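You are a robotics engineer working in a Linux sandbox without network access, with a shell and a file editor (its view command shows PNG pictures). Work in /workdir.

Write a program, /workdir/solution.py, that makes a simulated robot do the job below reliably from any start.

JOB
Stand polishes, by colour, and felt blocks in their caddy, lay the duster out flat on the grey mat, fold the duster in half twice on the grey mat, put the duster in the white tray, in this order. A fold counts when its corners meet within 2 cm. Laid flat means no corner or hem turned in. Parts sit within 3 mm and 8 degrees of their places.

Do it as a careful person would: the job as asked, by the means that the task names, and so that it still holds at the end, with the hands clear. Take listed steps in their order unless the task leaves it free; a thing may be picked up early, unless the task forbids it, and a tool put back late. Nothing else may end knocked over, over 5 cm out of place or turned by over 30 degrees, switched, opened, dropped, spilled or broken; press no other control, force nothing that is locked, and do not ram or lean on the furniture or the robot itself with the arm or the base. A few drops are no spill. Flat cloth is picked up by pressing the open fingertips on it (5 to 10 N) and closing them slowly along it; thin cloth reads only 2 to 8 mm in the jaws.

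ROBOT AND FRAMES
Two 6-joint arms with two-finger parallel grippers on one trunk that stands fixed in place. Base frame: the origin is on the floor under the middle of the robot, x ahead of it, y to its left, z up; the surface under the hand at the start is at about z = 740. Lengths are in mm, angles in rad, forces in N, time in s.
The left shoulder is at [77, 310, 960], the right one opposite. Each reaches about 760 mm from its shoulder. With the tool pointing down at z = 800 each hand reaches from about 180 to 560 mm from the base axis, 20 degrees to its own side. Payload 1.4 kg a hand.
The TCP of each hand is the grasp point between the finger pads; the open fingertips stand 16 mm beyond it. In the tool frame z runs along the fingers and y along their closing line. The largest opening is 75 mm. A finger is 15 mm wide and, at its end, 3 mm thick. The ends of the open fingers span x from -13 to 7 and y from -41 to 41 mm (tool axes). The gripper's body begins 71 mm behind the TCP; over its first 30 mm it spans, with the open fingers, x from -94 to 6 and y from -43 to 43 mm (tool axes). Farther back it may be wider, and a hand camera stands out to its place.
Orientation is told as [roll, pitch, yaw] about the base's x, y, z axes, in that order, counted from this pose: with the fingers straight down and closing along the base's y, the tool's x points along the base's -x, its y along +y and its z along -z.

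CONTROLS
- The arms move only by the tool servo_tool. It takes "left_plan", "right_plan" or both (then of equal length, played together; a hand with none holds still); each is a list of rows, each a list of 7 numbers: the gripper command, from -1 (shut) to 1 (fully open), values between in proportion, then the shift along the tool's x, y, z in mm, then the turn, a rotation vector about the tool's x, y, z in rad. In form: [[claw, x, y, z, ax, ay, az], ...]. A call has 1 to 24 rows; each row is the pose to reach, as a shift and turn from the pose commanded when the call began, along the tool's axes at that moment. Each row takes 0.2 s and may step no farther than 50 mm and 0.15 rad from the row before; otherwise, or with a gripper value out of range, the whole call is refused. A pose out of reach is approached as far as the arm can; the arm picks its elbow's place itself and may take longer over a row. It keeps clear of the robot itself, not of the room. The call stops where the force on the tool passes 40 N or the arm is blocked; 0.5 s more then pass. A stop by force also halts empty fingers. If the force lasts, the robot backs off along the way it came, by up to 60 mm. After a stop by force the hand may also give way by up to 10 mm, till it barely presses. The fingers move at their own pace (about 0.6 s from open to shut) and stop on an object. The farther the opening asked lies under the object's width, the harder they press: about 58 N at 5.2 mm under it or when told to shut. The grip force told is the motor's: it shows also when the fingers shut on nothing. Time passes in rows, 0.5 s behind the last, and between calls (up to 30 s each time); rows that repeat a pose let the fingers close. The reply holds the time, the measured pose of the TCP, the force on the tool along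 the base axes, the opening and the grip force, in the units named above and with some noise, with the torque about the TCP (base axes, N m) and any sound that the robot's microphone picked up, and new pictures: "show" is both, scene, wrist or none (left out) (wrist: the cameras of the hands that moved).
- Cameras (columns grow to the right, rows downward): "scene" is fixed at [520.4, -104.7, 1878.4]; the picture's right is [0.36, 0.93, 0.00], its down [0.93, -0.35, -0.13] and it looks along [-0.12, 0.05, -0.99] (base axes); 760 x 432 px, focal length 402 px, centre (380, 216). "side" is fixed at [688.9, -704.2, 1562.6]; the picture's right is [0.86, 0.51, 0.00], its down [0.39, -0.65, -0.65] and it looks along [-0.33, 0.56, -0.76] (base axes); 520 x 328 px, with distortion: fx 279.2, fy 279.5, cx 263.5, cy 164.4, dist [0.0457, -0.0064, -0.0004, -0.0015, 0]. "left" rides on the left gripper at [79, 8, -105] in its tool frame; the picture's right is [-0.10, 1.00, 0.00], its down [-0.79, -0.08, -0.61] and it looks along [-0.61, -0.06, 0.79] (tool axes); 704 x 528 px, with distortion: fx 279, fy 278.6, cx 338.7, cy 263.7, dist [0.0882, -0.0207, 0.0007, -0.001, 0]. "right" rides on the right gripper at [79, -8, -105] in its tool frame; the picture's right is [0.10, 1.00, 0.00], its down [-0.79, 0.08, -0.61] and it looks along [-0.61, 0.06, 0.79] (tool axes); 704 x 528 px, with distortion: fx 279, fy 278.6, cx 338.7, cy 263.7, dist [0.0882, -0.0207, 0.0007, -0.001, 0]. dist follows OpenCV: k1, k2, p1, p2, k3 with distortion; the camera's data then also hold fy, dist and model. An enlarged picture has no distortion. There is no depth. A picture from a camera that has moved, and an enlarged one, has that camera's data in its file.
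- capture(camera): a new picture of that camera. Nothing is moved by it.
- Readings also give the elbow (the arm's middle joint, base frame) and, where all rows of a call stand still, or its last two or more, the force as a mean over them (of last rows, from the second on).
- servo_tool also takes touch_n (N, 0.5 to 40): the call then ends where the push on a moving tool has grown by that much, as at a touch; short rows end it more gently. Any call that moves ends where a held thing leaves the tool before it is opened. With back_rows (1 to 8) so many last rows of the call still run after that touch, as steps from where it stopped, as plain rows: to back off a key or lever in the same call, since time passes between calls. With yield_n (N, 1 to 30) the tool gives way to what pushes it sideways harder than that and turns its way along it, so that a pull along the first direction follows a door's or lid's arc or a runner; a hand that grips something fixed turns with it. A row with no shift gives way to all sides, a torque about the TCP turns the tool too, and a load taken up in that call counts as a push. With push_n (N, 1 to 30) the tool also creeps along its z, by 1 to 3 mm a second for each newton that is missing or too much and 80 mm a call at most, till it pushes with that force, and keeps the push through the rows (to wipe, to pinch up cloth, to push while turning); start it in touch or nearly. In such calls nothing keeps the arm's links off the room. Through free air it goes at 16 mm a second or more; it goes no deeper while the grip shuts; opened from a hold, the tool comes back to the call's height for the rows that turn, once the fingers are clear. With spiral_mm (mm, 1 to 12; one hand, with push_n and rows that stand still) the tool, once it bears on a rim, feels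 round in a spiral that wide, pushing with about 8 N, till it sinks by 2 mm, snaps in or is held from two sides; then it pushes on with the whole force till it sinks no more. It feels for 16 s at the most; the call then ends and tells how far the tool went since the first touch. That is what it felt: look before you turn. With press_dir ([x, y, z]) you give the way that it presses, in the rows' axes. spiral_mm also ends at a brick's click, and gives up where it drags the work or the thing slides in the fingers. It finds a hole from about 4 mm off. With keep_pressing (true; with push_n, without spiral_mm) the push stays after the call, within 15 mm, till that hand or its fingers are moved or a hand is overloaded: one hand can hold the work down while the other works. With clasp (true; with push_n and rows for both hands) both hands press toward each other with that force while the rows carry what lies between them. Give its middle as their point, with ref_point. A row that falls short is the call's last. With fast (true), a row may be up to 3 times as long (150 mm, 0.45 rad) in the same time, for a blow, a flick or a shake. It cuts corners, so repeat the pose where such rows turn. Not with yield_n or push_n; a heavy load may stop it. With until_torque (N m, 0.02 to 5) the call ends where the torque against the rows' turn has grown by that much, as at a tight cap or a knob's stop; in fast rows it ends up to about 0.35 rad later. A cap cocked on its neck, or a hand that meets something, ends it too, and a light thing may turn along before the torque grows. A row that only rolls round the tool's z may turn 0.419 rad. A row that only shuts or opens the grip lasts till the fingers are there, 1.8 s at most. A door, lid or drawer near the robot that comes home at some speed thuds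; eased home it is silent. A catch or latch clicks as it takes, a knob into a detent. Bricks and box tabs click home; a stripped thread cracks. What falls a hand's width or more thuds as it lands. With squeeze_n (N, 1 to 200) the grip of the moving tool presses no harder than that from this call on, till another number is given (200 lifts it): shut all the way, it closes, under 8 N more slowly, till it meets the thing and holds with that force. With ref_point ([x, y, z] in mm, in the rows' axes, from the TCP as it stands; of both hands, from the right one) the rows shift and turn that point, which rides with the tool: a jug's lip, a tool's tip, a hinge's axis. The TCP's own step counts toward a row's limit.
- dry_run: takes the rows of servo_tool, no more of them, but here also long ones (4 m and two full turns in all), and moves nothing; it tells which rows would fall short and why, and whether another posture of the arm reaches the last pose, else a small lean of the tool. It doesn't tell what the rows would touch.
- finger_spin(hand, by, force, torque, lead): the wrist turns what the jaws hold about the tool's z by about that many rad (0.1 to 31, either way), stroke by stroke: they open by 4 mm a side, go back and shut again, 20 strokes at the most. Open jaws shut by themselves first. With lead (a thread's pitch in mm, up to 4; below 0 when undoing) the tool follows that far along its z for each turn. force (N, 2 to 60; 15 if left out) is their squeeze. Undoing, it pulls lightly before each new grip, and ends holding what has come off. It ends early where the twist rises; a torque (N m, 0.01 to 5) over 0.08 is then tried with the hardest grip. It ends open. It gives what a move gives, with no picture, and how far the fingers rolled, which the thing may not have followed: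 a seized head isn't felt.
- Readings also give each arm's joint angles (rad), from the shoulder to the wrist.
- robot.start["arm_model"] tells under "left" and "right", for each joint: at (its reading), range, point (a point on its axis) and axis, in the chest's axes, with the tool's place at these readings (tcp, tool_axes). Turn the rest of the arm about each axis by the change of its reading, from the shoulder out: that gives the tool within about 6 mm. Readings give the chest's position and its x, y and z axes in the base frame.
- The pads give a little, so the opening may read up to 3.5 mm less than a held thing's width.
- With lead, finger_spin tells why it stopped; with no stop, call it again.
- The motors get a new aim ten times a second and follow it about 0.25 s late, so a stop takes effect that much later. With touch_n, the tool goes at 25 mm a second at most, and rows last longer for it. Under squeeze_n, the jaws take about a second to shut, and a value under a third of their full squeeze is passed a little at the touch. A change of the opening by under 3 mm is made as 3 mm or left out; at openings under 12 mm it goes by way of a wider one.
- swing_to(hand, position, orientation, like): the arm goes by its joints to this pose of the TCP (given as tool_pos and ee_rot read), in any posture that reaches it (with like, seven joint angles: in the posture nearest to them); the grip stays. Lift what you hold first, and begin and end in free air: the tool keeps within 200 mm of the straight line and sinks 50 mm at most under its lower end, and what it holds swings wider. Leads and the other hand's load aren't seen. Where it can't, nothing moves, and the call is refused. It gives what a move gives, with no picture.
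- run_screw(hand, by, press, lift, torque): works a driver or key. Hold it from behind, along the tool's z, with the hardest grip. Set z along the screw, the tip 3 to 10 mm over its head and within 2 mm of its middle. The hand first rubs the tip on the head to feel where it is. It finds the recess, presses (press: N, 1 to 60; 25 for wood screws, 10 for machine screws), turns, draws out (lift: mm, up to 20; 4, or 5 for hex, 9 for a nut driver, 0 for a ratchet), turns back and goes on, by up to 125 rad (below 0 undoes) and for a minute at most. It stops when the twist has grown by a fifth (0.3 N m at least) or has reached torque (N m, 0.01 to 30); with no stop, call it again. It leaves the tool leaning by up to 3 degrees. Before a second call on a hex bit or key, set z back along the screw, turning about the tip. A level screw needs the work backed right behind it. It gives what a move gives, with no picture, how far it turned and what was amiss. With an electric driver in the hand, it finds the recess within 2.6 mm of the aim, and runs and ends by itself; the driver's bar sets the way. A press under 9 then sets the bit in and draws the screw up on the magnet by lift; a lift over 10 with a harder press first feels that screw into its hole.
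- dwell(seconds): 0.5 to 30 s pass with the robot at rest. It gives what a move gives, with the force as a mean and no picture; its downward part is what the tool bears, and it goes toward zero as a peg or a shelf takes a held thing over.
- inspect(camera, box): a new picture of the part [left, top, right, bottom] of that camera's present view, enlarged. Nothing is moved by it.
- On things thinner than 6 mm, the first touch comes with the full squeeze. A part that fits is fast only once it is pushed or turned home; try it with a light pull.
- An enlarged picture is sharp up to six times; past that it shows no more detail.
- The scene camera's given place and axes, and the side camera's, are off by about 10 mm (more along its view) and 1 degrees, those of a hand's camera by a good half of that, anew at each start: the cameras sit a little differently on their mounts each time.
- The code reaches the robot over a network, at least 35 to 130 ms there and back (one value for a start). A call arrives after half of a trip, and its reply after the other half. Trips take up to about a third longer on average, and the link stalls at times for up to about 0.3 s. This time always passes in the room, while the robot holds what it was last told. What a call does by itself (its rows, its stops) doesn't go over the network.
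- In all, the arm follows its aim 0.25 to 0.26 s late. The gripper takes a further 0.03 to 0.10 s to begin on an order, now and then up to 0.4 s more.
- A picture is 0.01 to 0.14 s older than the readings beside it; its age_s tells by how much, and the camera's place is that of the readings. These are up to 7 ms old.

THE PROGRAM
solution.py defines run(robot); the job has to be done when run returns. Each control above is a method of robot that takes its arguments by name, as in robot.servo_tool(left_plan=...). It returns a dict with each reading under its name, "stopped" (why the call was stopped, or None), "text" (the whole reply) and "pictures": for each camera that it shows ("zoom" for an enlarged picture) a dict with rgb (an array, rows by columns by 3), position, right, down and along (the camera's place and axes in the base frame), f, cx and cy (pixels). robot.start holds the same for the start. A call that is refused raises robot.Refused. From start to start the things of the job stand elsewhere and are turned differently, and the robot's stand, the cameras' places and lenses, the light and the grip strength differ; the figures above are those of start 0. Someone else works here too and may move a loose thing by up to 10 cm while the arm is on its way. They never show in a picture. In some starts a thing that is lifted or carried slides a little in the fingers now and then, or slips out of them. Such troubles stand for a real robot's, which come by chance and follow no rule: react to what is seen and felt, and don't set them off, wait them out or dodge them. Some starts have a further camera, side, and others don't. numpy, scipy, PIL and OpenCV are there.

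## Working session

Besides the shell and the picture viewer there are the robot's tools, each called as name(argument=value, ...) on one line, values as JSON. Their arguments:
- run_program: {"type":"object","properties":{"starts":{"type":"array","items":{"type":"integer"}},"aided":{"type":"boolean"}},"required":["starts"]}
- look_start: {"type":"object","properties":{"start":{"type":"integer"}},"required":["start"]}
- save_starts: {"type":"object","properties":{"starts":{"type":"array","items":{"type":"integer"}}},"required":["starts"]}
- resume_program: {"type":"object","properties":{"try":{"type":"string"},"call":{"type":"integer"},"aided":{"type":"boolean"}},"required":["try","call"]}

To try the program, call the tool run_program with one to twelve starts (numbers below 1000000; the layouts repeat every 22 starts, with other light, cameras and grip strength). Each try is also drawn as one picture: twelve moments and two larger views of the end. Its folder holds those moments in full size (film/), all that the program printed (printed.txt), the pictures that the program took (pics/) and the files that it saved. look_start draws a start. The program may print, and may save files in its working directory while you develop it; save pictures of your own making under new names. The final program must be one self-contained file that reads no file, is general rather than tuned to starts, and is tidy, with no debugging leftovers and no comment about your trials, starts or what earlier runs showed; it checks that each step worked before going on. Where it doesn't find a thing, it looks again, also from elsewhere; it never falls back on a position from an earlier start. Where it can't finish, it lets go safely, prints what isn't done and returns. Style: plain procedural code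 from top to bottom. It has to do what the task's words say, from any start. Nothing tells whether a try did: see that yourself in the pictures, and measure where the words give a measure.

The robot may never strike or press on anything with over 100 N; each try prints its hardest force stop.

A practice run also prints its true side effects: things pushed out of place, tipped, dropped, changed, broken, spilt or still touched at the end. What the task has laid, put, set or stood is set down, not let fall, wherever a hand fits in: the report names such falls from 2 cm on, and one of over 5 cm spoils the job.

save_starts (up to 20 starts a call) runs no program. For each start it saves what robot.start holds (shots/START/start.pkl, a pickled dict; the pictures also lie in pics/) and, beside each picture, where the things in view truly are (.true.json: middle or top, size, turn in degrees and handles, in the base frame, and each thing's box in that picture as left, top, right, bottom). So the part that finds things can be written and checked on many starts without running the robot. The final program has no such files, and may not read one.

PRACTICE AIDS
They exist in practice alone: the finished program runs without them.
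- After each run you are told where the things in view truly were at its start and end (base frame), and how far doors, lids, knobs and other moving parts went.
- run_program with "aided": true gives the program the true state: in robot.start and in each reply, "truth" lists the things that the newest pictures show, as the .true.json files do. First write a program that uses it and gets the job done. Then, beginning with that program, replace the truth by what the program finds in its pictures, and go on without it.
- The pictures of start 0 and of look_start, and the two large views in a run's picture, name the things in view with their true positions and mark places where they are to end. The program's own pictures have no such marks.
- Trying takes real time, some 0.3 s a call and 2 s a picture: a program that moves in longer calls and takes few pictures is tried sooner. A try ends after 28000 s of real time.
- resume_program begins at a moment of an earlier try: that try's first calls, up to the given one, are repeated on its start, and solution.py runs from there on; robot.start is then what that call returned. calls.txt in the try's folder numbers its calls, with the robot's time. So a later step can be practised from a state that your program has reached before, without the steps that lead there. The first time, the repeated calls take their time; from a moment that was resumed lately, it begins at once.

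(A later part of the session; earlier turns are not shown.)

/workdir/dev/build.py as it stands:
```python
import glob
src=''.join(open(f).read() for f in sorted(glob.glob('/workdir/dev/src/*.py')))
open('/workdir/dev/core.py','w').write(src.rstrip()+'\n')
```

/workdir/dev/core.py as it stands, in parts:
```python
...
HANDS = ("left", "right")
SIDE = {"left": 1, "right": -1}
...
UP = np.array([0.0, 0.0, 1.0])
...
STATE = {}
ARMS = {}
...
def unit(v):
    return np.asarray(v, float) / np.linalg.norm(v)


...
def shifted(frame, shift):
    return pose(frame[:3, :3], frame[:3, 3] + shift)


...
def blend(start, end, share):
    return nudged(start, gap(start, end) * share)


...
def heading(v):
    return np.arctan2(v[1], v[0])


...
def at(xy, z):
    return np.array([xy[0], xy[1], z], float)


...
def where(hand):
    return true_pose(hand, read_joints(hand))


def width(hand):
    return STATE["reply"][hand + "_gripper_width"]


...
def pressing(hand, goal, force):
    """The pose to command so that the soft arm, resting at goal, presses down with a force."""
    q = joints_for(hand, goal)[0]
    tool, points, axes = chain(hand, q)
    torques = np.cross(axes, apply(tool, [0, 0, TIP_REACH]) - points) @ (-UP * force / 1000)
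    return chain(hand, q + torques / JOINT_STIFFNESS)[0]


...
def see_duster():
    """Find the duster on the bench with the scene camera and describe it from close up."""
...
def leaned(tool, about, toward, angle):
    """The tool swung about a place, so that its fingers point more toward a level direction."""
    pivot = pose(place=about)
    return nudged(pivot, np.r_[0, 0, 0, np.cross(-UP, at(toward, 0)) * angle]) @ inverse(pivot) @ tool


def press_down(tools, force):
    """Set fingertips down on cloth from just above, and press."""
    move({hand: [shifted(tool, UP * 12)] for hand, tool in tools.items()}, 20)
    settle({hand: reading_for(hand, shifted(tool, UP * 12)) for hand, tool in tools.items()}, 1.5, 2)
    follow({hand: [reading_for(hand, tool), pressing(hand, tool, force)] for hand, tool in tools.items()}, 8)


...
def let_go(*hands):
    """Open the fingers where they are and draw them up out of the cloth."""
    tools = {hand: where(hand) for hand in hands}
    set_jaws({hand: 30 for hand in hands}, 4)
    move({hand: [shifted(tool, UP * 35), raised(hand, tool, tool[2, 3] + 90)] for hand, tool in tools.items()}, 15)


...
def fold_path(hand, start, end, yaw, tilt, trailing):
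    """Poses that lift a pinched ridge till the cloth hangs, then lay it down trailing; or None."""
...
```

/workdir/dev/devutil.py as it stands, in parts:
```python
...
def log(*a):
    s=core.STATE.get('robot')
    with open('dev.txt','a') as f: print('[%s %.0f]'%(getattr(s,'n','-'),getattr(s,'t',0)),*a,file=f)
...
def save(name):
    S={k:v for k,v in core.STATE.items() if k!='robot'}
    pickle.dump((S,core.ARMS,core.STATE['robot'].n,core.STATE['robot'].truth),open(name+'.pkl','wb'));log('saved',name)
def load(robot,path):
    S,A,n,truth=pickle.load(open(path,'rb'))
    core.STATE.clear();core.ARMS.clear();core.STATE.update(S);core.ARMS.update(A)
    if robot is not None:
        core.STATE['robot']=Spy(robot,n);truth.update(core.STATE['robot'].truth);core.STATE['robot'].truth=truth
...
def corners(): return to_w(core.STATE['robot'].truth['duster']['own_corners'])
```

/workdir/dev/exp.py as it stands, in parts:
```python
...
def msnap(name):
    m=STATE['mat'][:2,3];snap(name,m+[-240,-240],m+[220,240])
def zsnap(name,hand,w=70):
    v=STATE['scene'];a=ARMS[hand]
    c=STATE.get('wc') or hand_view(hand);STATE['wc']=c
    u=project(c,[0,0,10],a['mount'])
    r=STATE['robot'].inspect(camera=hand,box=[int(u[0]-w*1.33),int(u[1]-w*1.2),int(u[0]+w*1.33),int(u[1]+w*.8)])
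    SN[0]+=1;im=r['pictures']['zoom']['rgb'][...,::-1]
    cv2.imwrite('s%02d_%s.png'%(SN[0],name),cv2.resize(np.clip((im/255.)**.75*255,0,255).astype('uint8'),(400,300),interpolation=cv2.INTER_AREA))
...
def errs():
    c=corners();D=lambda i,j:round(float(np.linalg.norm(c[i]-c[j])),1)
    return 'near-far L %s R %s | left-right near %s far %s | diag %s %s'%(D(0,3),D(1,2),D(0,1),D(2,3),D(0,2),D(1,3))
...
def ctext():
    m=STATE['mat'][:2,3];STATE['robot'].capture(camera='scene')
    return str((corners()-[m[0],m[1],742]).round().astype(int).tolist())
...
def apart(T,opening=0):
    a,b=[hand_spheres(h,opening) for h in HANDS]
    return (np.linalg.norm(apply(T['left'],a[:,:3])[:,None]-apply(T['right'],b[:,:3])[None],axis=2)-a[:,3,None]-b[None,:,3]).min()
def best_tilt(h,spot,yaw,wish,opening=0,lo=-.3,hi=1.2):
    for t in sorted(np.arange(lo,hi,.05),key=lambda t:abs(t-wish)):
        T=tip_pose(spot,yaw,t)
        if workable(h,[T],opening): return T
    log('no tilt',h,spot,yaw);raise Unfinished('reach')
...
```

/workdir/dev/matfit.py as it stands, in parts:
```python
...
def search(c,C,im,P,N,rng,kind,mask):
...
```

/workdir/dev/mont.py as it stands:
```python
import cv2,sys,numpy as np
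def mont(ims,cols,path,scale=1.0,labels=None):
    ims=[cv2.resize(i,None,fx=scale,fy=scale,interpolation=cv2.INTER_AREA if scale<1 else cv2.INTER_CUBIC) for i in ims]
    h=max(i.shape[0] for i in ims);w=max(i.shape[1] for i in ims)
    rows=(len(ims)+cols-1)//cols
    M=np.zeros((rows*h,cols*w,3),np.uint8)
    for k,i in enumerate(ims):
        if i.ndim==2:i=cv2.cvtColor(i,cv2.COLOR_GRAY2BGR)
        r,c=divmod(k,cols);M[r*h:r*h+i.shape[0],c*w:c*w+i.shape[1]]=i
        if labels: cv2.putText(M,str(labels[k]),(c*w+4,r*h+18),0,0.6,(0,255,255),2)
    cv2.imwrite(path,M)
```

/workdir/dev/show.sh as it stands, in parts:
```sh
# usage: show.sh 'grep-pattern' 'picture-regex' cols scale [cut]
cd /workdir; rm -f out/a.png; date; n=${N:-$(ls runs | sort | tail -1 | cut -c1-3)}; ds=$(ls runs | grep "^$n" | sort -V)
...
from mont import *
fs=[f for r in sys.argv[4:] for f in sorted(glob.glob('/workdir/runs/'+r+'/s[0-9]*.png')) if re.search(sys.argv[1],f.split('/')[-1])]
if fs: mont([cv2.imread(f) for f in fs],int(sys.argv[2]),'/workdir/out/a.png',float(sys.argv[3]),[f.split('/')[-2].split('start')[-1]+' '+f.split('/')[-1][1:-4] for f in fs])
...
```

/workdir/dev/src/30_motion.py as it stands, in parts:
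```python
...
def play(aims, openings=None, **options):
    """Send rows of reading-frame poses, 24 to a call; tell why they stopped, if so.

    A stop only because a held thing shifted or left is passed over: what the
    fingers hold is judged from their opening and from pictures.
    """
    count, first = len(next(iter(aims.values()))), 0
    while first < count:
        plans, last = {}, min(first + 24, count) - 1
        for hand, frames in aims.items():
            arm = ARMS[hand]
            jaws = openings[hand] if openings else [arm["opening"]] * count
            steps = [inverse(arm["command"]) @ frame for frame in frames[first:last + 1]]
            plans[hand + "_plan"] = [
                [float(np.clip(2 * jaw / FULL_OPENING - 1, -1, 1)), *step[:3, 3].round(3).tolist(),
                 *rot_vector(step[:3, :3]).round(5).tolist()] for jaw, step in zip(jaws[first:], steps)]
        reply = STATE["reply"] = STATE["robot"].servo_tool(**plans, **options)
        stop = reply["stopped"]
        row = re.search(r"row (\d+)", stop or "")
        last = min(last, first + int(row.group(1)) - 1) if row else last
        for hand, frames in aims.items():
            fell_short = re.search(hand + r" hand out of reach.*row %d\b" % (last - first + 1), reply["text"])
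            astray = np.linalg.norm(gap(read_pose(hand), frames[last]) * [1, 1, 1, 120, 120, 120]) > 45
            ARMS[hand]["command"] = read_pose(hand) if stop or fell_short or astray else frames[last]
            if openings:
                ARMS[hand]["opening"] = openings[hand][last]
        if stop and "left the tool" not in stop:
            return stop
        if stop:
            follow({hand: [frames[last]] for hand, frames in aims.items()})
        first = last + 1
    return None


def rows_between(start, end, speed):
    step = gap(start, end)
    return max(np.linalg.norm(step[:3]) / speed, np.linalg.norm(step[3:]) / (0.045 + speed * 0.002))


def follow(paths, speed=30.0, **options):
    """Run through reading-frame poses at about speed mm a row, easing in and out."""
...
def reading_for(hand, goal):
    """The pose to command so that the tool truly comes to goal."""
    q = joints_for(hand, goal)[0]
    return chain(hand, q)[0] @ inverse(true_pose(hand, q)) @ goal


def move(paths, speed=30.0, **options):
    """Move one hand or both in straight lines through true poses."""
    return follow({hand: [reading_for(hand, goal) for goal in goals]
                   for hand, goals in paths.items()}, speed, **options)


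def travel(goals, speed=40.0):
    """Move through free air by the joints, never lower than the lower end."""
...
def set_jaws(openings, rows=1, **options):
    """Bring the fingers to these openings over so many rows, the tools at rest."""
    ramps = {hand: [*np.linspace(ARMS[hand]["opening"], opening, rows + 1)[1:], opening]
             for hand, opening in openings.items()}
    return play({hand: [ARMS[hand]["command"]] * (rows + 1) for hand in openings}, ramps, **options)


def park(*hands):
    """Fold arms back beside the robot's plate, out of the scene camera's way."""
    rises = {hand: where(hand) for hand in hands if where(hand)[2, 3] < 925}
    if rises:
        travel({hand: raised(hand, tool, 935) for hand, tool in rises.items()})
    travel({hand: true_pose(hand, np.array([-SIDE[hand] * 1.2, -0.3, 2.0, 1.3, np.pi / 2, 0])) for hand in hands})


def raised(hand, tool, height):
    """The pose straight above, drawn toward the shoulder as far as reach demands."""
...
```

View /workdir/out/a.png

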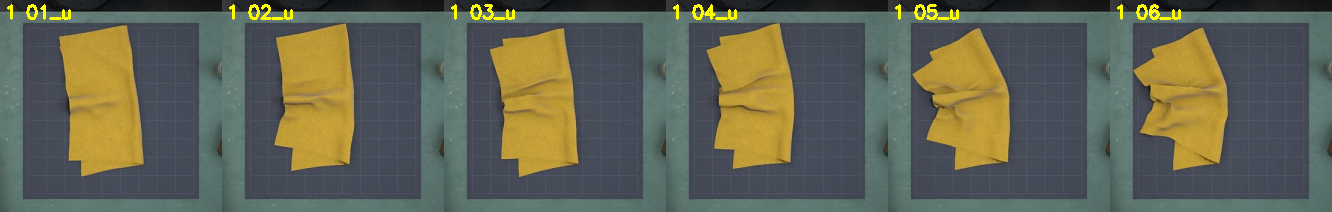

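```bash
cd /workdir/dev; mkdir -p q; cat >> exp.py <<'E'
import os,glob
def pop():
    for f in sorted(glob.glob('/workdir/dev/q/*.todo')):
        try: os.rename(f,f[:-4]+'taken');p=eval(open(f[:-4]+'taken').read());log('PARAM',p);return p
        except OSError: pass
def foldB(kind='along',op=44,ins=18,off=0,force=7,tilt=.62,opl=40,insl=18,roll=.08,look=True,endx=-110,rate=4.5,offl=0,squeeze=None,lean=.4):
    m=STATE['mat'][:2,3];d=see_duster();c=d['corners'];c0=corners()
    ends={'right':c[:2].mean(0),'left':c[2:].mean(0)};tr=unit(c[1]+c[2]-c[0]-c[3]);across=np.array([-tr[1],tr[0]])
    G={};G1={};P={};O={'left':opl,'right':op}
    for h,side in (('right',d['sides'][0]),('left',d['sides'][2])):
        inw=-SIDE[h]*across;o=off if h=='right' else offl
        e=side[np.abs((side-ends[h])@tr-o).argmin()]
        if h=='right' and kind=='doze':
            st=e+inw*ins;yaw=heading(tr);t=.45
            mid=at(st-inw*op/2,743.5);G[h]=leaned(best_tilt(h,mid,yaw,t,op,.3,.76),mid,inw,roll);G1[h]=shifted(G[h],at(inw*(op/2-2),0))
        else:
            st=e+inw*(ins if h=='right' else insl);yaw=heading(inw);t=tilt
            G[h]=G1[h]=best_tilt(h,at(st,744),yaw,t,O[h],.5,.76)
        P[h]=fold_path(h,st,st+m+[endx,0]-d['middle'],yaw,t,tr)
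    log('apart',apart(G,50))
    set_jaws(O);travel({h:raised(h,shifted(G[h],at(SIDE[h]*across*40,0)),900) for h in HANDS});travel({h:raised(h,shifted(G[h],at(SIDE[h]*across*10,0)),830) for h in HANDS})
    press_down(G,force)
    s=np.r_[np.linspace(0,1,int(op/rate)+1)[1:],1];A={h:(pressing(h,G[h],force),pressing(h,G1[h],force)) for h in HANDS}
    play({h:[blend(*A[h],k) for k in s] for h in HANDS},{h:O[h]*(1-s) for h in HANDS})
    STATE['robot'].capture(camera='scene');log('gather',((corners()-c0)[:,:2]).round().astype(int).tolist(),'W',width('left'),width('right'))
    move({h:[shifted(G1[h],UP*15)] for h in HANDS},10)
    log('W',width('left'),width('right'))
    if look: zsnap('pr','right')
    move({h:P[h][:4] for h in HANDS},15);log('hang',ctext())
    move({h:P[h][4:] for h in HANDS},15);log('down',ctext(),width('left'),width('right'))
    let_go(*HANDS);move({h:[shifted(where(h),at(SIDE[h]*across*60,20))] for h in HANDS});park(*HANDS);msnap('fold2');log('F2',errs());save('fold2')
E
cat > push.py <<'E'
import sys,glob,os
for f in glob.glob('/workdir/dev/q/*'): os.remove(f)
for i,a in enumerate(sys.argv[1:]): open('/workdir/dev/q/%02d.todo'%i,'w').write('dict(%s)'%a)
E
cat > showr.sh <<'E'
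# usage: showr.sh n 'grep-pattern' 'picture-regex' cols scale [cut]: the newest n runs
cd /workdir; rm -f out/a.png; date; ds=$(ls runs | sort -V | tail -$1); shift
for d in $ds; do echo == $d; grep -E "$1" runs/$d/dev.txt | cut -d']' -f2- | cut -c1-${5:-130}; tail -3 runs/$d/printed.txt | cut -c1-200; done; cd dev; python3 - "$2" $3 $4 $ds <<'P'
import sys,glob,re
from mont import *
fs=[f for r in sys.argv[4:] for f in sorted(glob.glob('/workdir/runs/'+r+'/s[0-9]*.png')) if re.search(sys.argv[1],f.split('/')[-1])]
if fs: mont([cv2.imread(f) for f in fs],int(sys.argv[2]),'/workdir/out/a.png',float(sys.argv[3]),[f.split('/')[-2].replace('_start',':')+' '+f.split('/')[-1][4:-4] for f in fs])
P
E
python3 push.py "op=44" "op=54,off=4,offl=4" "kind='doze',op=44,ins=34" "op=44,ins=10,force=5"
cat > ../solution.py <<'E'
import sys,os; sys.path.insert(0,'/workdir/dev')
from exp import *
def run(robot):
    load(robot,'/workdir/runs/026_start1/turned.pkl')
    foldB(**pop())
E
```

```text
(no output)
```

resume_program(try="026_start1", call=130, aided=true)

```text
start 1: the program ran to its end; ended at 286 s after 23 calls; force stops 0; side effects: none; picture: runs/028_start1/film.png
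truly, at the start (base frame, mm): polish caddy middle [568.0, 323.0, 757.0], turned -109.0 degrees; coarse polish middle [425.0, 316.0, 786.0], turned 13.0 degrees; medium polish middle [385.0, 208.0, 786.0], turned 0.0 degrees; fine polish middle [366.0, 272.0, 786.0], turned -140.0 degrees; felt block middle [437.0, 439.0, 772.0], turned -112.0 degrees; felt block middle [294.0, 265.0, 772.0], turned 75.0 degrees; duster middle [391.0, -354.0, 740.0], its own corners [[244.0, -189.0, 735.0], [239.0, -490.0, 716.0], [530.0, -512.0, 741.0], [546.0, -211.0, 745.0]], 100% lying open; grey mat top [475.0, -30.0, 742.0], turned -90.0 degrees; white tray top [661.0, -379.0, 744.0], turned -86.0 degrees; tray middle [661.0, -379.0, 752.0], turned -86.0 degrees
truly, at the end (base frame, mm): polish caddy middle [568.0, 323.0, 757.0], turned -109.0 degrees; coarse polish middle [425.0, 316.0, 786.0], turned 13.0 degrees; medium polish middle [385.0, 208.0, 786.0], turned 0.0 degrees; fine polish middle [366.0, 272.0, 786.0], turned -140.0 degrees; felt block middle [437.0, 439.0, 772.0], turned -112.0 degrees; felt block middle [294.0, 265.0, 772.0], turned 75.0 degrees; duster middle [426.0, -23.0, 748.0], its own corners [[518.0, -90.0, 743.0], [508.0, -62.0, 743.0], [502.0, -65.0, 743.0], [510.0, -89.0, 745.0]], 29% lying open; grey mat top [475.0, -30.0, 742.0], turned -90.0 degrees; white tray top [661.0, -379.0, 744.0], turned -86.0 degrees
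```

resume_program(try="026_start1", call=130, aided=true)

```text
start 1: the program ran to its end; ended at 279 s after 23 calls; force stops 0; side effects: none; picture: runs/029_start1/film.png
truly, at the start (base frame, mm): polish caddy middle [568.0, 323.0, 757.0], turned -109.0 degrees; coarse polish middle [425.0, 316.0, 786.0], turned 13.0 degrees; medium polish middle [385.0, 208.0, 786.0], turned 0.0 degrees; fine polish middle [366.0, 272.0, 786.0], turned -140.0 degrees; felt block middle [437.0, 439.0, 772.0], turned -112.0 degrees; felt block middle [294.0, 265.0, 772.0], turned 75.0 degrees; duster middle [391.0, -354.0, 740.0], its own corners [[244.0, -189.0, 735.0], [239.0, -490.0, 716.0], [530.0, -512.0, 741.0], [546.0, -211.0, 745.0]], 100% lying open; grey mat top [475.0, -30.0, 742.0], turned -90.0 degrees; white tray top [661.0, -379.0, 744.0], turned -86.0 degrees; tray middle [661.0, -379.0, 752.0], turned -86.0 degrees
truly, at the end (base frame, mm): polish caddy middle [568.0, 323.0, 757.0], turned -109.0 degrees; coarse polish middle [425.0, 316.0, 786.0], turned 13.0 degrees; medium polish middle [385.0, 208.0, 786.0], turned 0.0 degrees; fine polish middle [366.0, 272.0, 786.0], turned -140.0 degrees; felt block middle [437.0, 439.0, 772.0], turned -112.0 degrees; felt block middle [294.0, 265.0, 772.0], turned 75.0 degrees; duster middle [442.0, 9.0, 754.0], its own corners [[548.0, 105.0, 743.0], [508.0, 27.0, 745.0], [507.0, -91.0, 743.0], [498.0, -93.0, 746.0]], 35% lying open; grey mat top [475.0, -30.0, 742.0], turned -90.0 degrees; white tray top [661.0, -379.0, 744.0], turned -86.0 degrees
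```

resume_program(try="026_start1", call=130, aided=true)

```text
start 1: the program ran to its end; ended at 288 s after 23 calls; force stops 0; side effects: none; picture: runs/030_start1/film.png
truly, at the start (base frame, mm): polish caddy middle [568.0, 323.0, 757.0], turned -109.0 degrees; coarse polish middle [425.0, 316.0, 786.0], turned 13.0 degrees; medium polish middle [385.0, 208.0, 786.0], turned 0.0 degrees; fine polish middle [366.0, 272.0, 786.0], turned -140.0 degrees; felt block middle [437.0, 439.0, 772.0], turned -112.0 degrees; felt block middle [294.0, 265.0, 772.0], turned 75.0 degrees; duster middle [391.0, -354.0, 740.0], its own corners [[244.0, -189.0, 735.0], [239.0, -490.0, 716.0], [530.0, -512.0, 741.0], [546.0, -211.0, 745.0]], 100% lying open; grey mat top [475.0, -30.0, 742.0], turned -90.0 degrees; white tray top [661.0, -379.0, 744.0], turned -86.0 degrees; tray middle [661.0, -379.0, 752.0], turned -86.0 degrees
truly, at the end (base frame, mm): polish caddy middle [568.0, 323.0, 757.0], turned -109.0 degrees; coarse polish middle [425.0, 316.0, 786.0], turned 13.0 degrees; medium polish middle [385.0, 208.0, 786.0], turned 0.0 degrees; fine polish middle [366.0, 272.0, 786.0], turned -140.0 degrees; felt block middle [437.0, 439.0, 772.0], turned -112.0 degrees; felt block middle [294.0, 265.0, 772.0], turned 75.0 degrees; duster middle [438.0, 6.0, 753.0], its own corners [[546.0, 86.0, 743.0], [524.0, 13.0, 743.0], [499.0, -91.0, 743.0], [496.0, -90.0, 748.0]], 34% lying open; grey mat top [475.0, -30.0, 742.0], turned -90.0 degrees; white tray top [661.0, -379.0, 744.0], turned -86.0 degrees
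```

resume_program(try="026_start1", call=130, aided=true)

```text
start 1: the program ran to its end; ended at 284 s after 23 calls; force stops 0; side effects: none; picture: runs/031_start1/film.png
truly, at the start (base frame, mm): polish caddy middle [568.0, 323.0, 757.0], turned -109.0 degrees; coarse polish middle [425.0, 316.0, 786.0], turned 13.0 degrees; medium polish middle [385.0, 208.0, 786.0], turned 0.0 degrees; fine polish middle [366.0, 272.0, 786.0], turned -140.0 degrees; felt block middle [437.0, 439.0, 772.0], turned -112.0 degrees; felt block middle [294.0, 265.0, 772.0], turned 75.0 degrees; duster middle [391.0, -354.0, 740.0], its own corners [[244.0, -189.0, 735.0], [239.0, -490.0, 716.0], [530.0, -512.0, 741.0], [546.0, -211.0, 745.0]], 100% lying open; grey mat top [475.0, -30.0, 742.0], turned -90.0 degrees; white tray top [661.0, -379.0, 744.0], turned -86.0 degrees; tray middle [661.0, -379.0, 752.0], turned -86.0 degrees
truly, at the end (base frame, mm): polish caddy middle [568.0, 323.0, 757.0], turned -109.0 degrees; coarse polish middle [425.0, 316.0, 786.0], turned 13.0 degrees; medium polish middle [385.0, 208.0, 786.0], turned 0.0 degrees; fine polish middle [366.0, 272.0, 786.0], turned -140.0 degrees; felt block middle [437.0, 439.0, 772.0], turned -112.0 degrees; felt block middle [294.0, 265.0, 772.0], turned 75.0 degrees; duster middle [427.0, -26.0, 749.0], its own corners [[515.0, -98.0, 743.0], [507.0, -66.0, 744.0], [503.0, -78.0, 743.0], [506.0, -95.0, 745.0]], 28% lying open; grey mat top [475.0, -30.0, 742.0], turned -90.0 degrees; white tray top [661.0, -379.0, 744.0], turned -86.0 degrees
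```

```bash
cd /workdir/dev; bash showr.sh 4 'PARAM|gather|W |hang|F2|call' '.' 4 0.8 150
```

```text
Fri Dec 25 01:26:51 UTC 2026
== 028_start1
 PARAM {'op': 44}
 gather [[-15, -3], [16, -3], [18, -2], [-17, -4]] W 2.1 5.1
 W 2.1 3.0
 hang [[148, -66, 26], [113, -59, 29], [110, -59, 26], [149, -64, 39]]
 F2 near-far L 8.3 R 6.7 | left-right near 29.7 far 25.4 | diag 29.7 27.1
== 029_start1
 PARAM {'op': 54, 'off': 4, 'offl': 4}
 gather [[-18, -8], [18, -5], [20, -4], [-26, -14]] W 1.8 9.0
 W 1.8 9.0
 hang [[120, 61, 1], [31, 47, 1], [129, -53, 25], [133, -59, 43]]
 F2 near-far L 204.2 R 118.0 | left-right near 87.7 far 9.7 | diag 200.2 120.4
== 030_start1
 PARAM {'kind': 'doze', 'op': 44, 'ins': 34}
 gather [[-6, 6], [0, 13], [3, 14], [-13, 2]] W 1.8 2.1
 W 1.8 2.1
 hang [[103, 37, 1], [60, 20, 1], [94, -38, 26], [148, -59, 77]]
 F2 near-far L 183.0 R 107.0 | left-right near 76.2 far 5.9 | diag 183.1 106.9
== 031_start1
 PARAM {'op': 44, 'ins': 10, 'force': 5}
 gather [[-13, 0], [15, -4], [19, -4], [-17, -3]] W 1.8 2.4
 W 1.8 2.4
 hang [[143, -67, 24], [113, -60, 28], [109, -62, 23], [150, -61, 39]]
 F2 near-far L 9.7 R 12.7 | left-right near 33.0 far 17.4 | diag 23.3 29.0
```

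View /workdir/out/a.png

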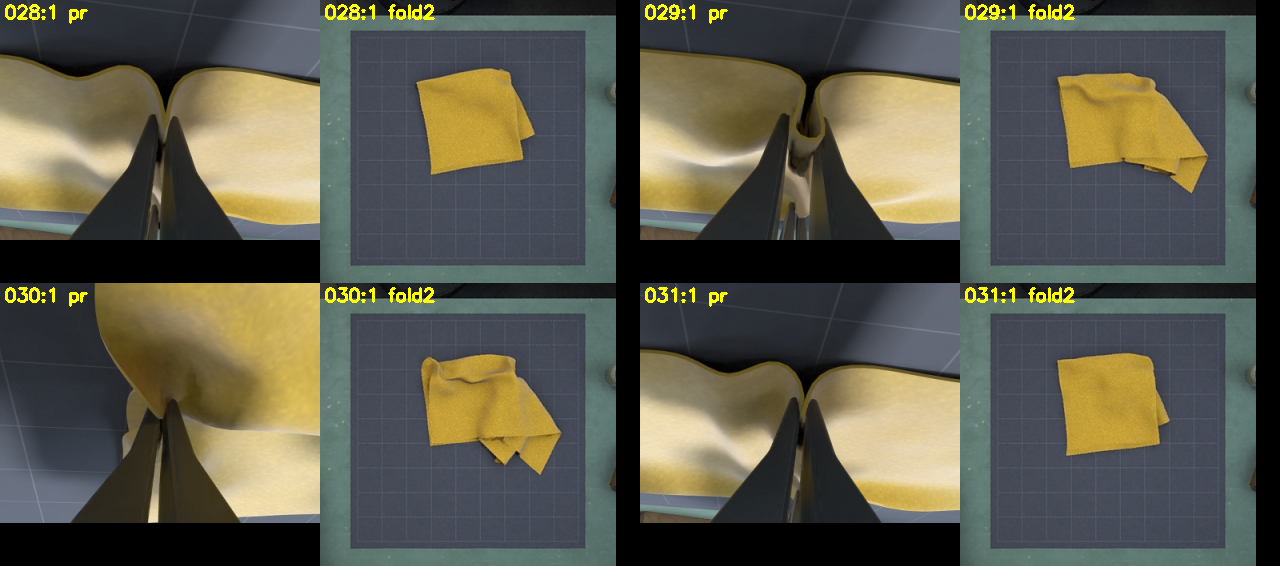

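```bash
cd /workdir/dev; python3 - <<'E'
s=open('exp.py').read()
s=s.replace("""    ends={'right':c[:2].mean(0),'left':c[2:].mean(0)};tr=unit(c[1]+c[2]-c[0]-c[3]);across=np.array([-tr[1],tr[0]])
    G={};G1""","""    ends={'right':c[:2].mean(0),'left':c[:2].mean(0)};tr=unit(c[1]-c[0]);across=np.array([-tr[1],tr[0]])
    G={};G1""")
s=s.replace("if look: zsnap('pr','right')","if look: zsnap('pr','right');STATE['wc']=None;zsnap('pl','left');STATE['wc']=None")
open('exp.py','w').write(s)
E
python3 push.py "op=44,ins=14" "op=38,ins=14,opl=30,insl=12" "op=44,ins=14,opl=50,insl=26,force=9"
```

```text
(no output)
```

resume_program(try="026_start1", call=130, aided=true)

```text
start 1: the program ran to its end; ended at 286 s after 25 calls; force stops 0; side effects: none; picture: runs/032_start1/film.png
truly, at the start (base frame, mm): polish caddy middle [568.0, 323.0, 757.0], turned -109.0 degrees; coarse polish middle [425.0, 316.0, 786.0], turned 13.0 degrees; medium polish middle [385.0, 208.0, 786.0], turned 0.0 degrees; fine polish middle [366.0, 272.0, 786.0], turned -140.0 degrees; felt block middle [437.0, 439.0, 772.0], turned -112.0 degrees; felt block middle [294.0, 265.0, 772.0], turned 75.0 degrees; duster middle [391.0, -354.0, 740.0], its own corners [[244.0, -189.0, 735.0], [239.0, -490.0, 716.0], [530.0, -512.0, 741.0], [546.0, -211.0, 745.0]], 100% lying open; grey mat top [475.0, -30.0, 742.0], turned -90.0 degrees; white tray top [661.0, -379.0, 744.0], turned -86.0 degrees; tray middle [661.0, -379.0, 752.0], turned -86.0 degrees
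truly, at the end (base frame, mm): polish caddy middle [568.0, 323.0, 757.0], turned -109.0 degrees; coarse polish middle [425.0, 316.0, 786.0], turned 13.0 degrees; medium polish middle [385.0, 208.0, 786.0], turned 0.0 degrees; fine polish middle [366.0, 272.0, 786.0], turned -140.0 degrees; felt block middle [437.0, 439.0, 772.0], turned -112.0 degrees; felt block middle [294.0, 265.0, 772.0], turned 75.0 degrees; duster middle [440.0, 12.0, 750.0], its own corners [[535.0, 107.0, 743.0], [520.0, 41.0, 743.0], [503.0, -102.0, 743.0], [506.0, -80.0, 746.0]], 38% lying open; grey mat top [475.0, -30.0, 742.0], turned -90.0 degrees; white tray top [661.0, -379.0, 744.0], turned -86.0 degrees
```

resume_program(try="026_start1", call=130, aided=true)

```text
start 1: the program ran to its end; ended at 280 s after 25 calls; force stops 0; side effects: none; picture: runs/033_start1/film.png
truly, at the start (base frame, mm): polish caddy middle [568.0, 323.0, 757.0], turned -109.0 degrees; coarse polish middle [425.0, 316.0, 786.0], turned 13.0 degrees; medium polish middle [385.0, 208.0, 786.0], turned 0.0 degrees; fine polish middle [366.0, 272.0, 786.0], turned -140.0 degrees; felt block middle [437.0, 439.0, 772.0], turned -112.0 degrees; felt block middle [294.0, 265.0, 772.0], turned 75.0 degrees; duster middle [391.0, -354.0, 740.0], its own corners [[244.0, -189.0, 735.0], [239.0, -490.0, 716.0], [530.0, -512.0, 741.0], [546.0, -211.0, 745.0]], 100% lying open; grey mat top [475.0, -30.0, 742.0], turned -90.0 degrees; white tray top [661.0, -379.0, 744.0], turned -86.0 degrees; tray middle [661.0, -379.0, 752.0], turned -86.0 degrees
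truly, at the end (base frame, mm): polish caddy middle [568.0, 323.0, 757.0], turned -109.0 degrees; coarse polish middle [425.0, 316.0, 786.0], turned 13.0 degrees; medium polish middle [385.0, 208.0, 786.0], turned 0.0 degrees; fine polish middle [366.0, 272.0, 786.0], turned -140.0 degrees; felt block middle [437.0, 439.0, 772.0], turned -112.0 degrees; felt block middle [294.0, 265.0, 772.0], turned 75.0 degrees; duster middle [444.0, 6.0, 754.0], its own corners [[553.0, 76.0, 743.0], [483.0, -4.0, 743.0], [506.0, -89.0, 743.0], [508.0, -79.0, 746.0]], 33% lying open; grey mat top [475.0, -30.0, 742.0], turned -90.0 degrees; white tray top [661.0, -379.0, 744.0], turned -86.0 degrees
```

resume_program(try="026_start1", call=130, aided=true)

```text
start 1: the program crashed; ended at 253 s after 10 calls; force stops 0; side effects: pk cloth is still touched; picture: runs/034_start1/film.png
truly, at the start (base frame, mm): polish caddy middle [568.0, 323.0, 757.0], turned -109.0 degrees; coarse polish middle [425.0, 316.0, 786.0], turned 13.0 degrees; medium polish middle [385.0, 208.0, 786.0], turned 0.0 degrees; fine polish middle [366.0, 272.0, 786.0], turned -140.0 degrees; felt block middle [437.0, 439.0, 772.0], turned -112.0 degrees; felt block middle [294.0, 265.0, 772.0], turned 75.0 degrees; duster middle [391.0, -354.0, 740.0], its own corners [[244.0, -189.0, 735.0], [239.0, -490.0, 716.0], [530.0, -512.0, 741.0], [546.0, -211.0, 745.0]], 100% lying open; grey mat top [475.0, -30.0, 742.0], turned -90.0 degrees; white tray top [661.0, -379.0, 744.0], turned -86.0 degrees; tray middle [661.0, -379.0, 752.0], turned -86.0 degrees
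truly, at the end (base frame, mm): polish caddy middle [568.0, 323.0, 757.0], turned -109.0 degrees; coarse polish middle [425.0, 316.0, 786.0], turned 13.0 degrees; medium polish middle [385.0, 208.0, 786.0], turned 0.0 degrees; fine polish middle [366.0, 272.0, 786.0], turned -140.0 degrees; felt block middle [437.0, 439.0, 772.0], turned -112.0 degrees; felt block middle [294.0, 265.0, 772.0], turned 75.0 degrees; duster middle [450.0, -30.0, 744.0], its own corners [[611.0, -94.0, 743.0], [312.0, -108.0, 743.0], [307.0, -111.0, 745.0], [604.0, -92.0, 745.0]], 53% lying open; grey mat top [475.0, -30.0, 742.0], turned -90.0 degrees; white tray top [661.0, -379.0, 744.0], turned -86.0 degrees; tray middle [661.0, -379.0, 752.0], turned -86.0 degrees
Traceback (most recent call last):
  File "solution.py", line 5, in run
    foldB(**pop())
    ~~~~~^^^^^^^^^
  File "/workdir/dev/exp.py", line 309, in foldB
    play({h:[blend(*A[h],k) for k in s] for h in HANDS},{h:O[h]*(1-s) for h in HANDS})
    ~~~~^^^^^^^^^^^^^^^^^^^^^^^^^^^^^^^^^^^^^^^^^^^^^^^^^^^^^^^^^^^^^^^^^^^^^^^^^^^^^^
  File "/workdir/dev/core.py", line 257, in play
    reply = STATE["reply"] = STATE["robot"].servo_tool(**plans, **options)
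                             ~~~~~~~~~~~~~~~~~~~~~~~~~^^^^^^^^^^^^^^^^^^^^
  File "/workdir/dev/devutil.py", line 12, in f
    r=getattr(s.r,name)(**kw);s.n+=1;s.keep(r);s.t=r.get('time_s',s.t)
Refused: row 1 steps farther than a row can; nothing moved
```

```bash
cd /workdir/dev; bash showr.sh 3 'PARAM|gather|W |hang|F2|call|fold2 c' '.' 3 0.8 150
```

```text
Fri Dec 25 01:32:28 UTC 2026
== 032_start1
 PARAM {'op': 44, 'ins': 14}
 gather [[-1, 24], [9, -3], [19, -8], [-14, 12]] W 2.1 2.1
 W 1.8 2.1
 hang [[103, 71, 1], [45, 46, 1], [138, -63, 30], [147, -43, 34]]
 fold2 corners [[60, 137, 1], [45, 71, 1], [28, -72, 1], [31, -50, 4]] 780.0 0.38
 F2 near-far L 189.3 R 144.0 | left-right near 67.7 far 22.4 | diag 211.4 121.8
== 033_start1
 PARAM {'op': 38, 'ins': 14, 'opl': 30, 'insl': 12}
 gather [[0, 11], [8, -1], [18, -7], [-14, -1]] W 1.8 2.1
 W 1.8 2.1
 hang [[123, 62, 1], [51, 46, 1], [125, -43, 25], [146, -35, 32]]
 fold2 corners [[78, 106, 1], [8, 26, 1], [31, -59, 1], [33, -49, 4]] 784.0 0.33
 F2 near-far L 161.4 R 88.1 | left-right near 106.3 far 10.6 | diag 171.6 79.1
== 034_start1
 PARAM {'op': 44, 'ins': 14, 'opl': 50, 'insl': 26, 'force': 9}
Refused: row 1 steps farther than a row can; nothing moved
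```

View /workdir/out/a.png

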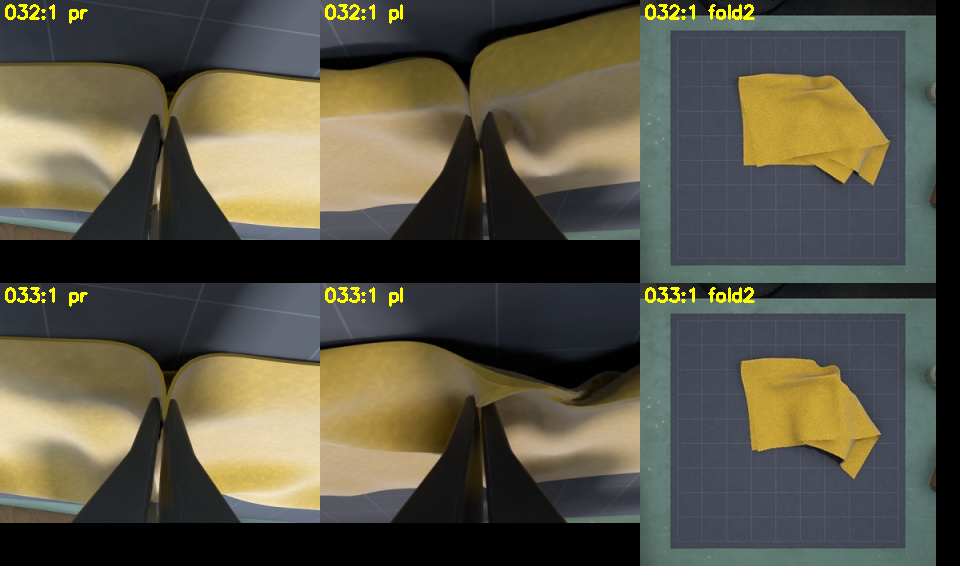

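```bash
cd /workdir/dev; python3 - <<'E'
s=open('src/30_motion.py').read()
s=s.replace('''    count, first = len(next(iter(aims.values()))), 0
    while first < count:
        plans, last = {}, min(first + 24, count) - 1
''','''    count, first = len(next(iter(aims.values()))), 0
    while first < count:
        if max(rows_between(ARMS[hand]["command"], frames[first], 47) for hand, frames in aims.items()) > 1:
            follow({hand: [frames[first]] for hand, frames in aims.items()}, 20)
        plans, last = {}, min(first + 24, count) - 1
''')
s=s.replace("120, 120, 120]) > 45","120, 120, 120]) > 60")
s=s.replace('''        if stop:
            follow({hand: [frames[last]] for hand, frames in aims.items()})
''','')
open('src/30_motion.py','w').write(s)
s=open('exp.py').read()
a=s.index("    set_jaws(O);travel({h:raised(h,shifted(G[h],at(SIDE[h]*across*40,0)),900) for h in HANDS});travel({h:raised(h,shifted(G[h],at(SIDE[h]*across*10,0)),830) for h in HANDS})\n    press_down(G,force)\n")
b=s.index("    STATE['robot'].capture(camera='scene');log('gather'")
s=s[:a]+'''    set_jaws({h:pre[0] for h in HANDS} if pre else O);travel({h:raised(h,shifted(G[h],at(SIDE[h]*across*40,0)),900) for h in HANDS});travel({h:raised(h,shifted(G[h],at(SIDE[h]*across*10,0)),830) for h in HANDS})
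    press_down(G,force)
    if pre:
        set_jaws({h:pre[1] for h in HANDS},4)
        STATE['robot'].capture(camera='scene');log('gather0',((corners()-c0)[:,:2]).round().astype(int).tolist())
        move({h:[shifted(G[h],UP*pre[2])] for h in HANDS},6);set_jaws(O,3);zsnap('ruck','right')
        follow({h:[reading_for(h,G[h]),pressing(h,G[h],force)] for h in HANDS},6)
    for k in range(tries):
        set_jaws({h:0 for h in HANDS},int(op/rate))
        if 2.3<width('right')<5.6 or k==tries-1: break
        log('W retry',width('right'));set_jaws(O,int(op/rate));move({h:[shifted(G[h],UP*12)] for h in HANDS},6);press_down(G,force)
'''+s[b:]
s=s.replace("squeeze=None,lean=.4):","pre=None,tries=1):")
open('exp.py','w').write(s)
E
python3 build.py; python3 push.py "op=36,ins=18,opl=36,pre=(72,56,8),offl=-3" "op=40,ins=20,opl=40,insl=22,pre=(72,60,6),offl=-3" "op=66,ins=20,opl=66,insl=22,tries=3,offl=-3" "op=50,ins=22,opl=50,insl=26,force=10,tries=3,offl=-3"
```

```text
(no output)
```

resume_program(try="026_start1", call=130, aided=true)

```text
start 1: the program ran to its end; ended at 301 s after 31 calls; force stops 0; side effects: none; picture: runs/035_start1/film.png
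truly, at the start (base frame, mm): polish caddy middle [568.0, 323.0, 757.0], turned -109.0 degrees; coarse polish middle [425.0, 316.0, 786.0], turned 13.0 degrees; medium polish middle [385.0, 208.0, 786.0], turned 0.0 degrees; fine polish middle [366.0, 272.0, 786.0], turned -140.0 degrees; felt block middle [437.0, 439.0, 772.0], turned -112.0 degrees; felt block middle [294.0, 265.0, 772.0], turned 75.0 degrees; duster middle [391.0, -354.0, 740.0], its own corners [[244.0, -189.0, 735.0], [239.0, -490.0, 716.0], [530.0, -512.0, 741.0], [546.0, -211.0, 745.0]], 100% lying open; grey mat top [475.0, -30.0, 742.0], turned -90.0 degrees; white tray top [661.0, -379.0, 744.0], turned -86.0 degrees; tray middle [661.0, -379.0, 752.0], turned -86.0 degrees
truly, at the end (base frame, mm): polish caddy middle [568.0, 323.0, 757.0], turned -109.0 degrees; coarse polish middle [425.0, 316.0, 786.0], turned 13.0 degrees; medium polish middle [385.0, 208.0, 786.0], turned 0.0 degrees; fine polish middle [366.0, 272.0, 786.0], turned -140.0 degrees; felt block middle [437.0, 439.0, 772.0], turned -112.0 degrees; felt block middle [294.0, 265.0, 772.0], turned 75.0 degrees; duster middle [415.0, -20.0, 751.0], its own corners [[511.0, -63.0, 743.0], [502.0, -65.0, 743.0], [491.0, -81.0, 743.0], [496.0, -72.0, 750.0]], 26% lying open; grey mat top [475.0, -30.0, 742.0], turned -90.0 degrees; white tray top [661.0, -379.0, 744.0], turned -86.0 degrees
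```

resume_program(try="026_start1", call=130, aided=true)

```text
start 1: the program ran to its end; ended at 304 s after 32 calls; force stops 0; side effects: none; picture: runs/036_start1/film.png
truly, at the start (base frame, mm): polish caddy middle [568.0, 323.0, 757.0], turned -109.0 degrees; coarse polish middle [425.0, 316.0, 786.0], turned 13.0 degrees; medium polish middle [385.0, 208.0, 786.0], turned 0.0 degrees; fine polish middle [366.0, 272.0, 786.0], turned -140.0 degrees; felt block middle [437.0, 439.0, 772.0], turned -112.0 degrees; felt block middle [294.0, 265.0, 772.0], turned 75.0 degrees; duster middle [391.0, -354.0, 740.0], its own corners [[244.0, -189.0, 735.0], [239.0, -490.0, 716.0], [530.0, -512.0, 741.0], [546.0, -211.0, 745.0]], 100% lying open; grey mat top [475.0, -30.0, 742.0], turned -90.0 degrees; white tray top [661.0, -379.0, 744.0], turned -86.0 degrees; tray middle [661.0, -379.0, 752.0], turned -86.0 degrees
truly, at the end (base frame, mm): polish caddy middle [568.0, 323.0, 757.0], turned -109.0 degrees; coarse polish middle [425.0, 316.0, 786.0], turned 13.0 degrees; medium polish middle [385.0, 208.0, 786.0], turned 0.0 degrees; fine polish middle [366.0, 272.0, 786.0], turned -140.0 degrees; felt block middle [437.0, 439.0, 772.0], turned -112.0 degrees; felt block middle [294.0, 265.0, 772.0], turned 75.0 degrees; duster middle [428.0, -17.0, 749.0], its own corners [[537.0, -50.0, 743.0], [523.0, -46.0, 743.0], [501.0, -86.0, 743.0], [497.0, -78.0, 746.0]], 30% lying open; grey mat top [475.0, -30.0, 742.0], turned -90.0 degrees; white tray top [661.0, -379.0, 744.0], turned -86.0 degrees
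```

resume_program(try="026_start1", call=130, aided=true)

```text
start 1: the program ran to its end; ended at 289 s after 27 calls; force stops 0; side effects: none; picture: runs/037_start1/film.png
truly, at the start (base frame, mm): polish caddy middle [568.0, 323.0, 757.0], turned -109.0 degrees; coarse polish middle [425.0, 316.0, 786.0], turned 13.0 degrees; medium polish middle [385.0, 208.0, 786.0], turned 0.0 degrees; fine polish middle [366.0, 272.0, 786.0], turned -140.0 degrees; felt block middle [437.0, 439.0, 772.0], turned -112.0 degrees; felt block middle [294.0, 265.0, 772.0], turned 75.0 degrees; duster middle [391.0, -354.0, 740.0], its own corners [[244.0, -189.0, 735.0], [239.0, -490.0, 716.0], [530.0, -512.0, 741.0], [546.0, -211.0, 745.0]], 100% lying open; grey mat top [475.0, -30.0, 742.0], turned -90.0 degrees; white tray top [661.0, -379.0, 744.0], turned -86.0 degrees; tray middle [661.0, -379.0, 752.0], turned -86.0 degrees
truly, at the end (base frame, mm): polish caddy middle [568.0, 323.0, 757.0], turned -109.0 degrees; coarse polish middle [425.0, 316.0, 786.0], turned 13.0 degrees; medium polish middle [385.0, 208.0, 786.0], turned 0.0 degrees; fine polish middle [366.0, 272.0, 786.0], turned -140.0 degrees; felt block middle [437.0, 439.0, 772.0], turned -112.0 degrees; felt block middle [294.0, 265.0, 772.0], turned 75.0 degrees; duster middle [419.0, -22.0, 746.0], its own corners [[510.0, -76.0, 744.0], [498.0, -76.0, 744.0], [494.0, -99.0, 743.0], [492.0, -88.0, 747.0]], 28% lying open; grey mat top [475.0, -30.0, 742.0], turned -90.0 degrees; white tray top [661.0, -379.0, 744.0], turned -86.0 degrees
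```

resume_program(try="026_start1", call=130, aided=true)

```text
start 1: the program ran to its end; ended at 331 s after 38 calls; force stops 0; side effects: none; picture: runs/038_start1/film.png
truly, at the start (base frame, mm): polish caddy middle [568.0, 323.0, 757.0], turned -109.0 degrees; coarse polish middle [425.0, 316.0, 786.0], turned 13.0 degrees; medium polish middle [385.0, 208.0, 786.0], turned 0.0 degrees; fine polish middle [366.0, 272.0, 786.0], turned -140.0 degrees; felt block middle [437.0, 439.0, 772.0], turned -112.0 degrees; felt block middle [294.0, 265.0, 772.0], turned 75.0 degrees; duster middle [391.0, -354.0, 740.0], its own corners [[244.0, -189.0, 735.0], [239.0, -490.0, 716.0], [530.0, -512.0, 741.0], [546.0, -211.0, 745.0]], 100% lying open; grey mat top [475.0, -30.0, 742.0], turned -90.0 degrees; white tray top [661.0, -379.0, 744.0], turned -86.0 degrees; tray middle [661.0, -379.0, 752.0], turned -86.0 degrees
truly, at the end (base frame, mm): polish caddy middle [568.0, 323.0, 757.0], turned -109.0 degrees; coarse polish middle [425.0, 316.0, 786.0], turned 13.0 degrees; medium polish middle [385.0, 208.0, 786.0], turned 0.0 degrees; fine polish middle [366.0, 272.0, 786.0], turned -140.0 degrees; felt block middle [437.0, 439.0, 772.0], turned -112.0 degrees; felt block middle [294.0, 265.0, 772.0], turned 75.0 degrees; duster middle [424.0, -24.0, 747.0], its own corners [[514.0, -77.0, 744.0], [509.0, -81.0, 743.0], [499.0, -96.0, 743.0], [495.0, -86.0, 749.0]], 27% lying open; grey mat top [475.0, -30.0, 742.0], turned -90.0 degrees; white tray top [661.0, -379.0, 744.0], turned -86.0 degrees
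```

```bash
cd /workdir/dev; bash showr.sh 4 'gather|W |hang|F2|call|fold2 c' '.' 4 0.7 150
```

```text
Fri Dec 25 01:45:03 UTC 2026
== 035_start1
 gather0 [[-10, -1], [6, 0], [6, 0], [-10, -2]]
 gather [[-19, 4], [20, 8], [31, 2], [-26, 3]] W 3.0 2.7
 W 3.0 2.7
 hang [[140, -25, 27], [117, -35, 29], [111, -45, 34], [138, -28, 46]]
 fold2 corners [[36, -33, 1], [27, -35, 1], [16, -51, 1], [21, -42, 8]] 784.0 0.26
 F2 near-far L 18.8 R 19.4 | left-right near 9.2 far 12.4 | diag 26.9 11.6
== 036_start1
 gather0 [[-8, -1], [4, 1], [4, 1], [-8, -1]]
 gather [[-32, -12], [30, -11], [32, -11], [-32, -12]] W 8.4 7.8
 W 3.3 7.2
 hang [[125, -19, 1], [118, -22, 8], [124, -59, 31], [128, -37, 40]]
 fold2 corners [[62, -20, 1], [48, -16, 1], [26, -56, 1], [22, -48, 4]] 771.0 0.3
 F2 near-far L 48.9 R 45.7 | left-right near 14.6 far 9.4 | diag 50.9 41.3
== 037_start1
 call 139 servo_tool stopped: stopped in row 13 (right hand): the held thing left the tool; the commanded pose is now the measured one []
 gather [[-25, 3], [31, -11], [39, -17], [-28, 4]] W 6.6 2.7
 W 6.6 2.7
 hang [[134, -41, 18], [108, -48, 25], [111, -72, 35], [130, -53, 42]]
 fold2 corners [[35, -46, 2], [23, -46, 2], [19, -69, 1], [17, -58, 5]] 771.0 0.28
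 F2 near-far L 21.8 R 23.4 | left-right near 12.0 far 11.9 | diag 28.0 13.7
== 038_start1
 W retry 10.2
 W retry 9.6
 gather [[-23, 1], [13, 4], [16, 4], [-30, -2]] W 3.6 7.5
 W 3.6 3.9
 hang [[155, -43, 25], [113, -53, 27], [107, -66, 34], [152, -51, 49]]
 fold2 corners [[39, -47, 2], [34, -51, 1], [24, -66, 1], [20, -56, 7]] 773.0 0.27
 F2 near-far L 21.6 R 18.0 | left-right near 6.5 far 12.3 | diag 24.2 16.0
```

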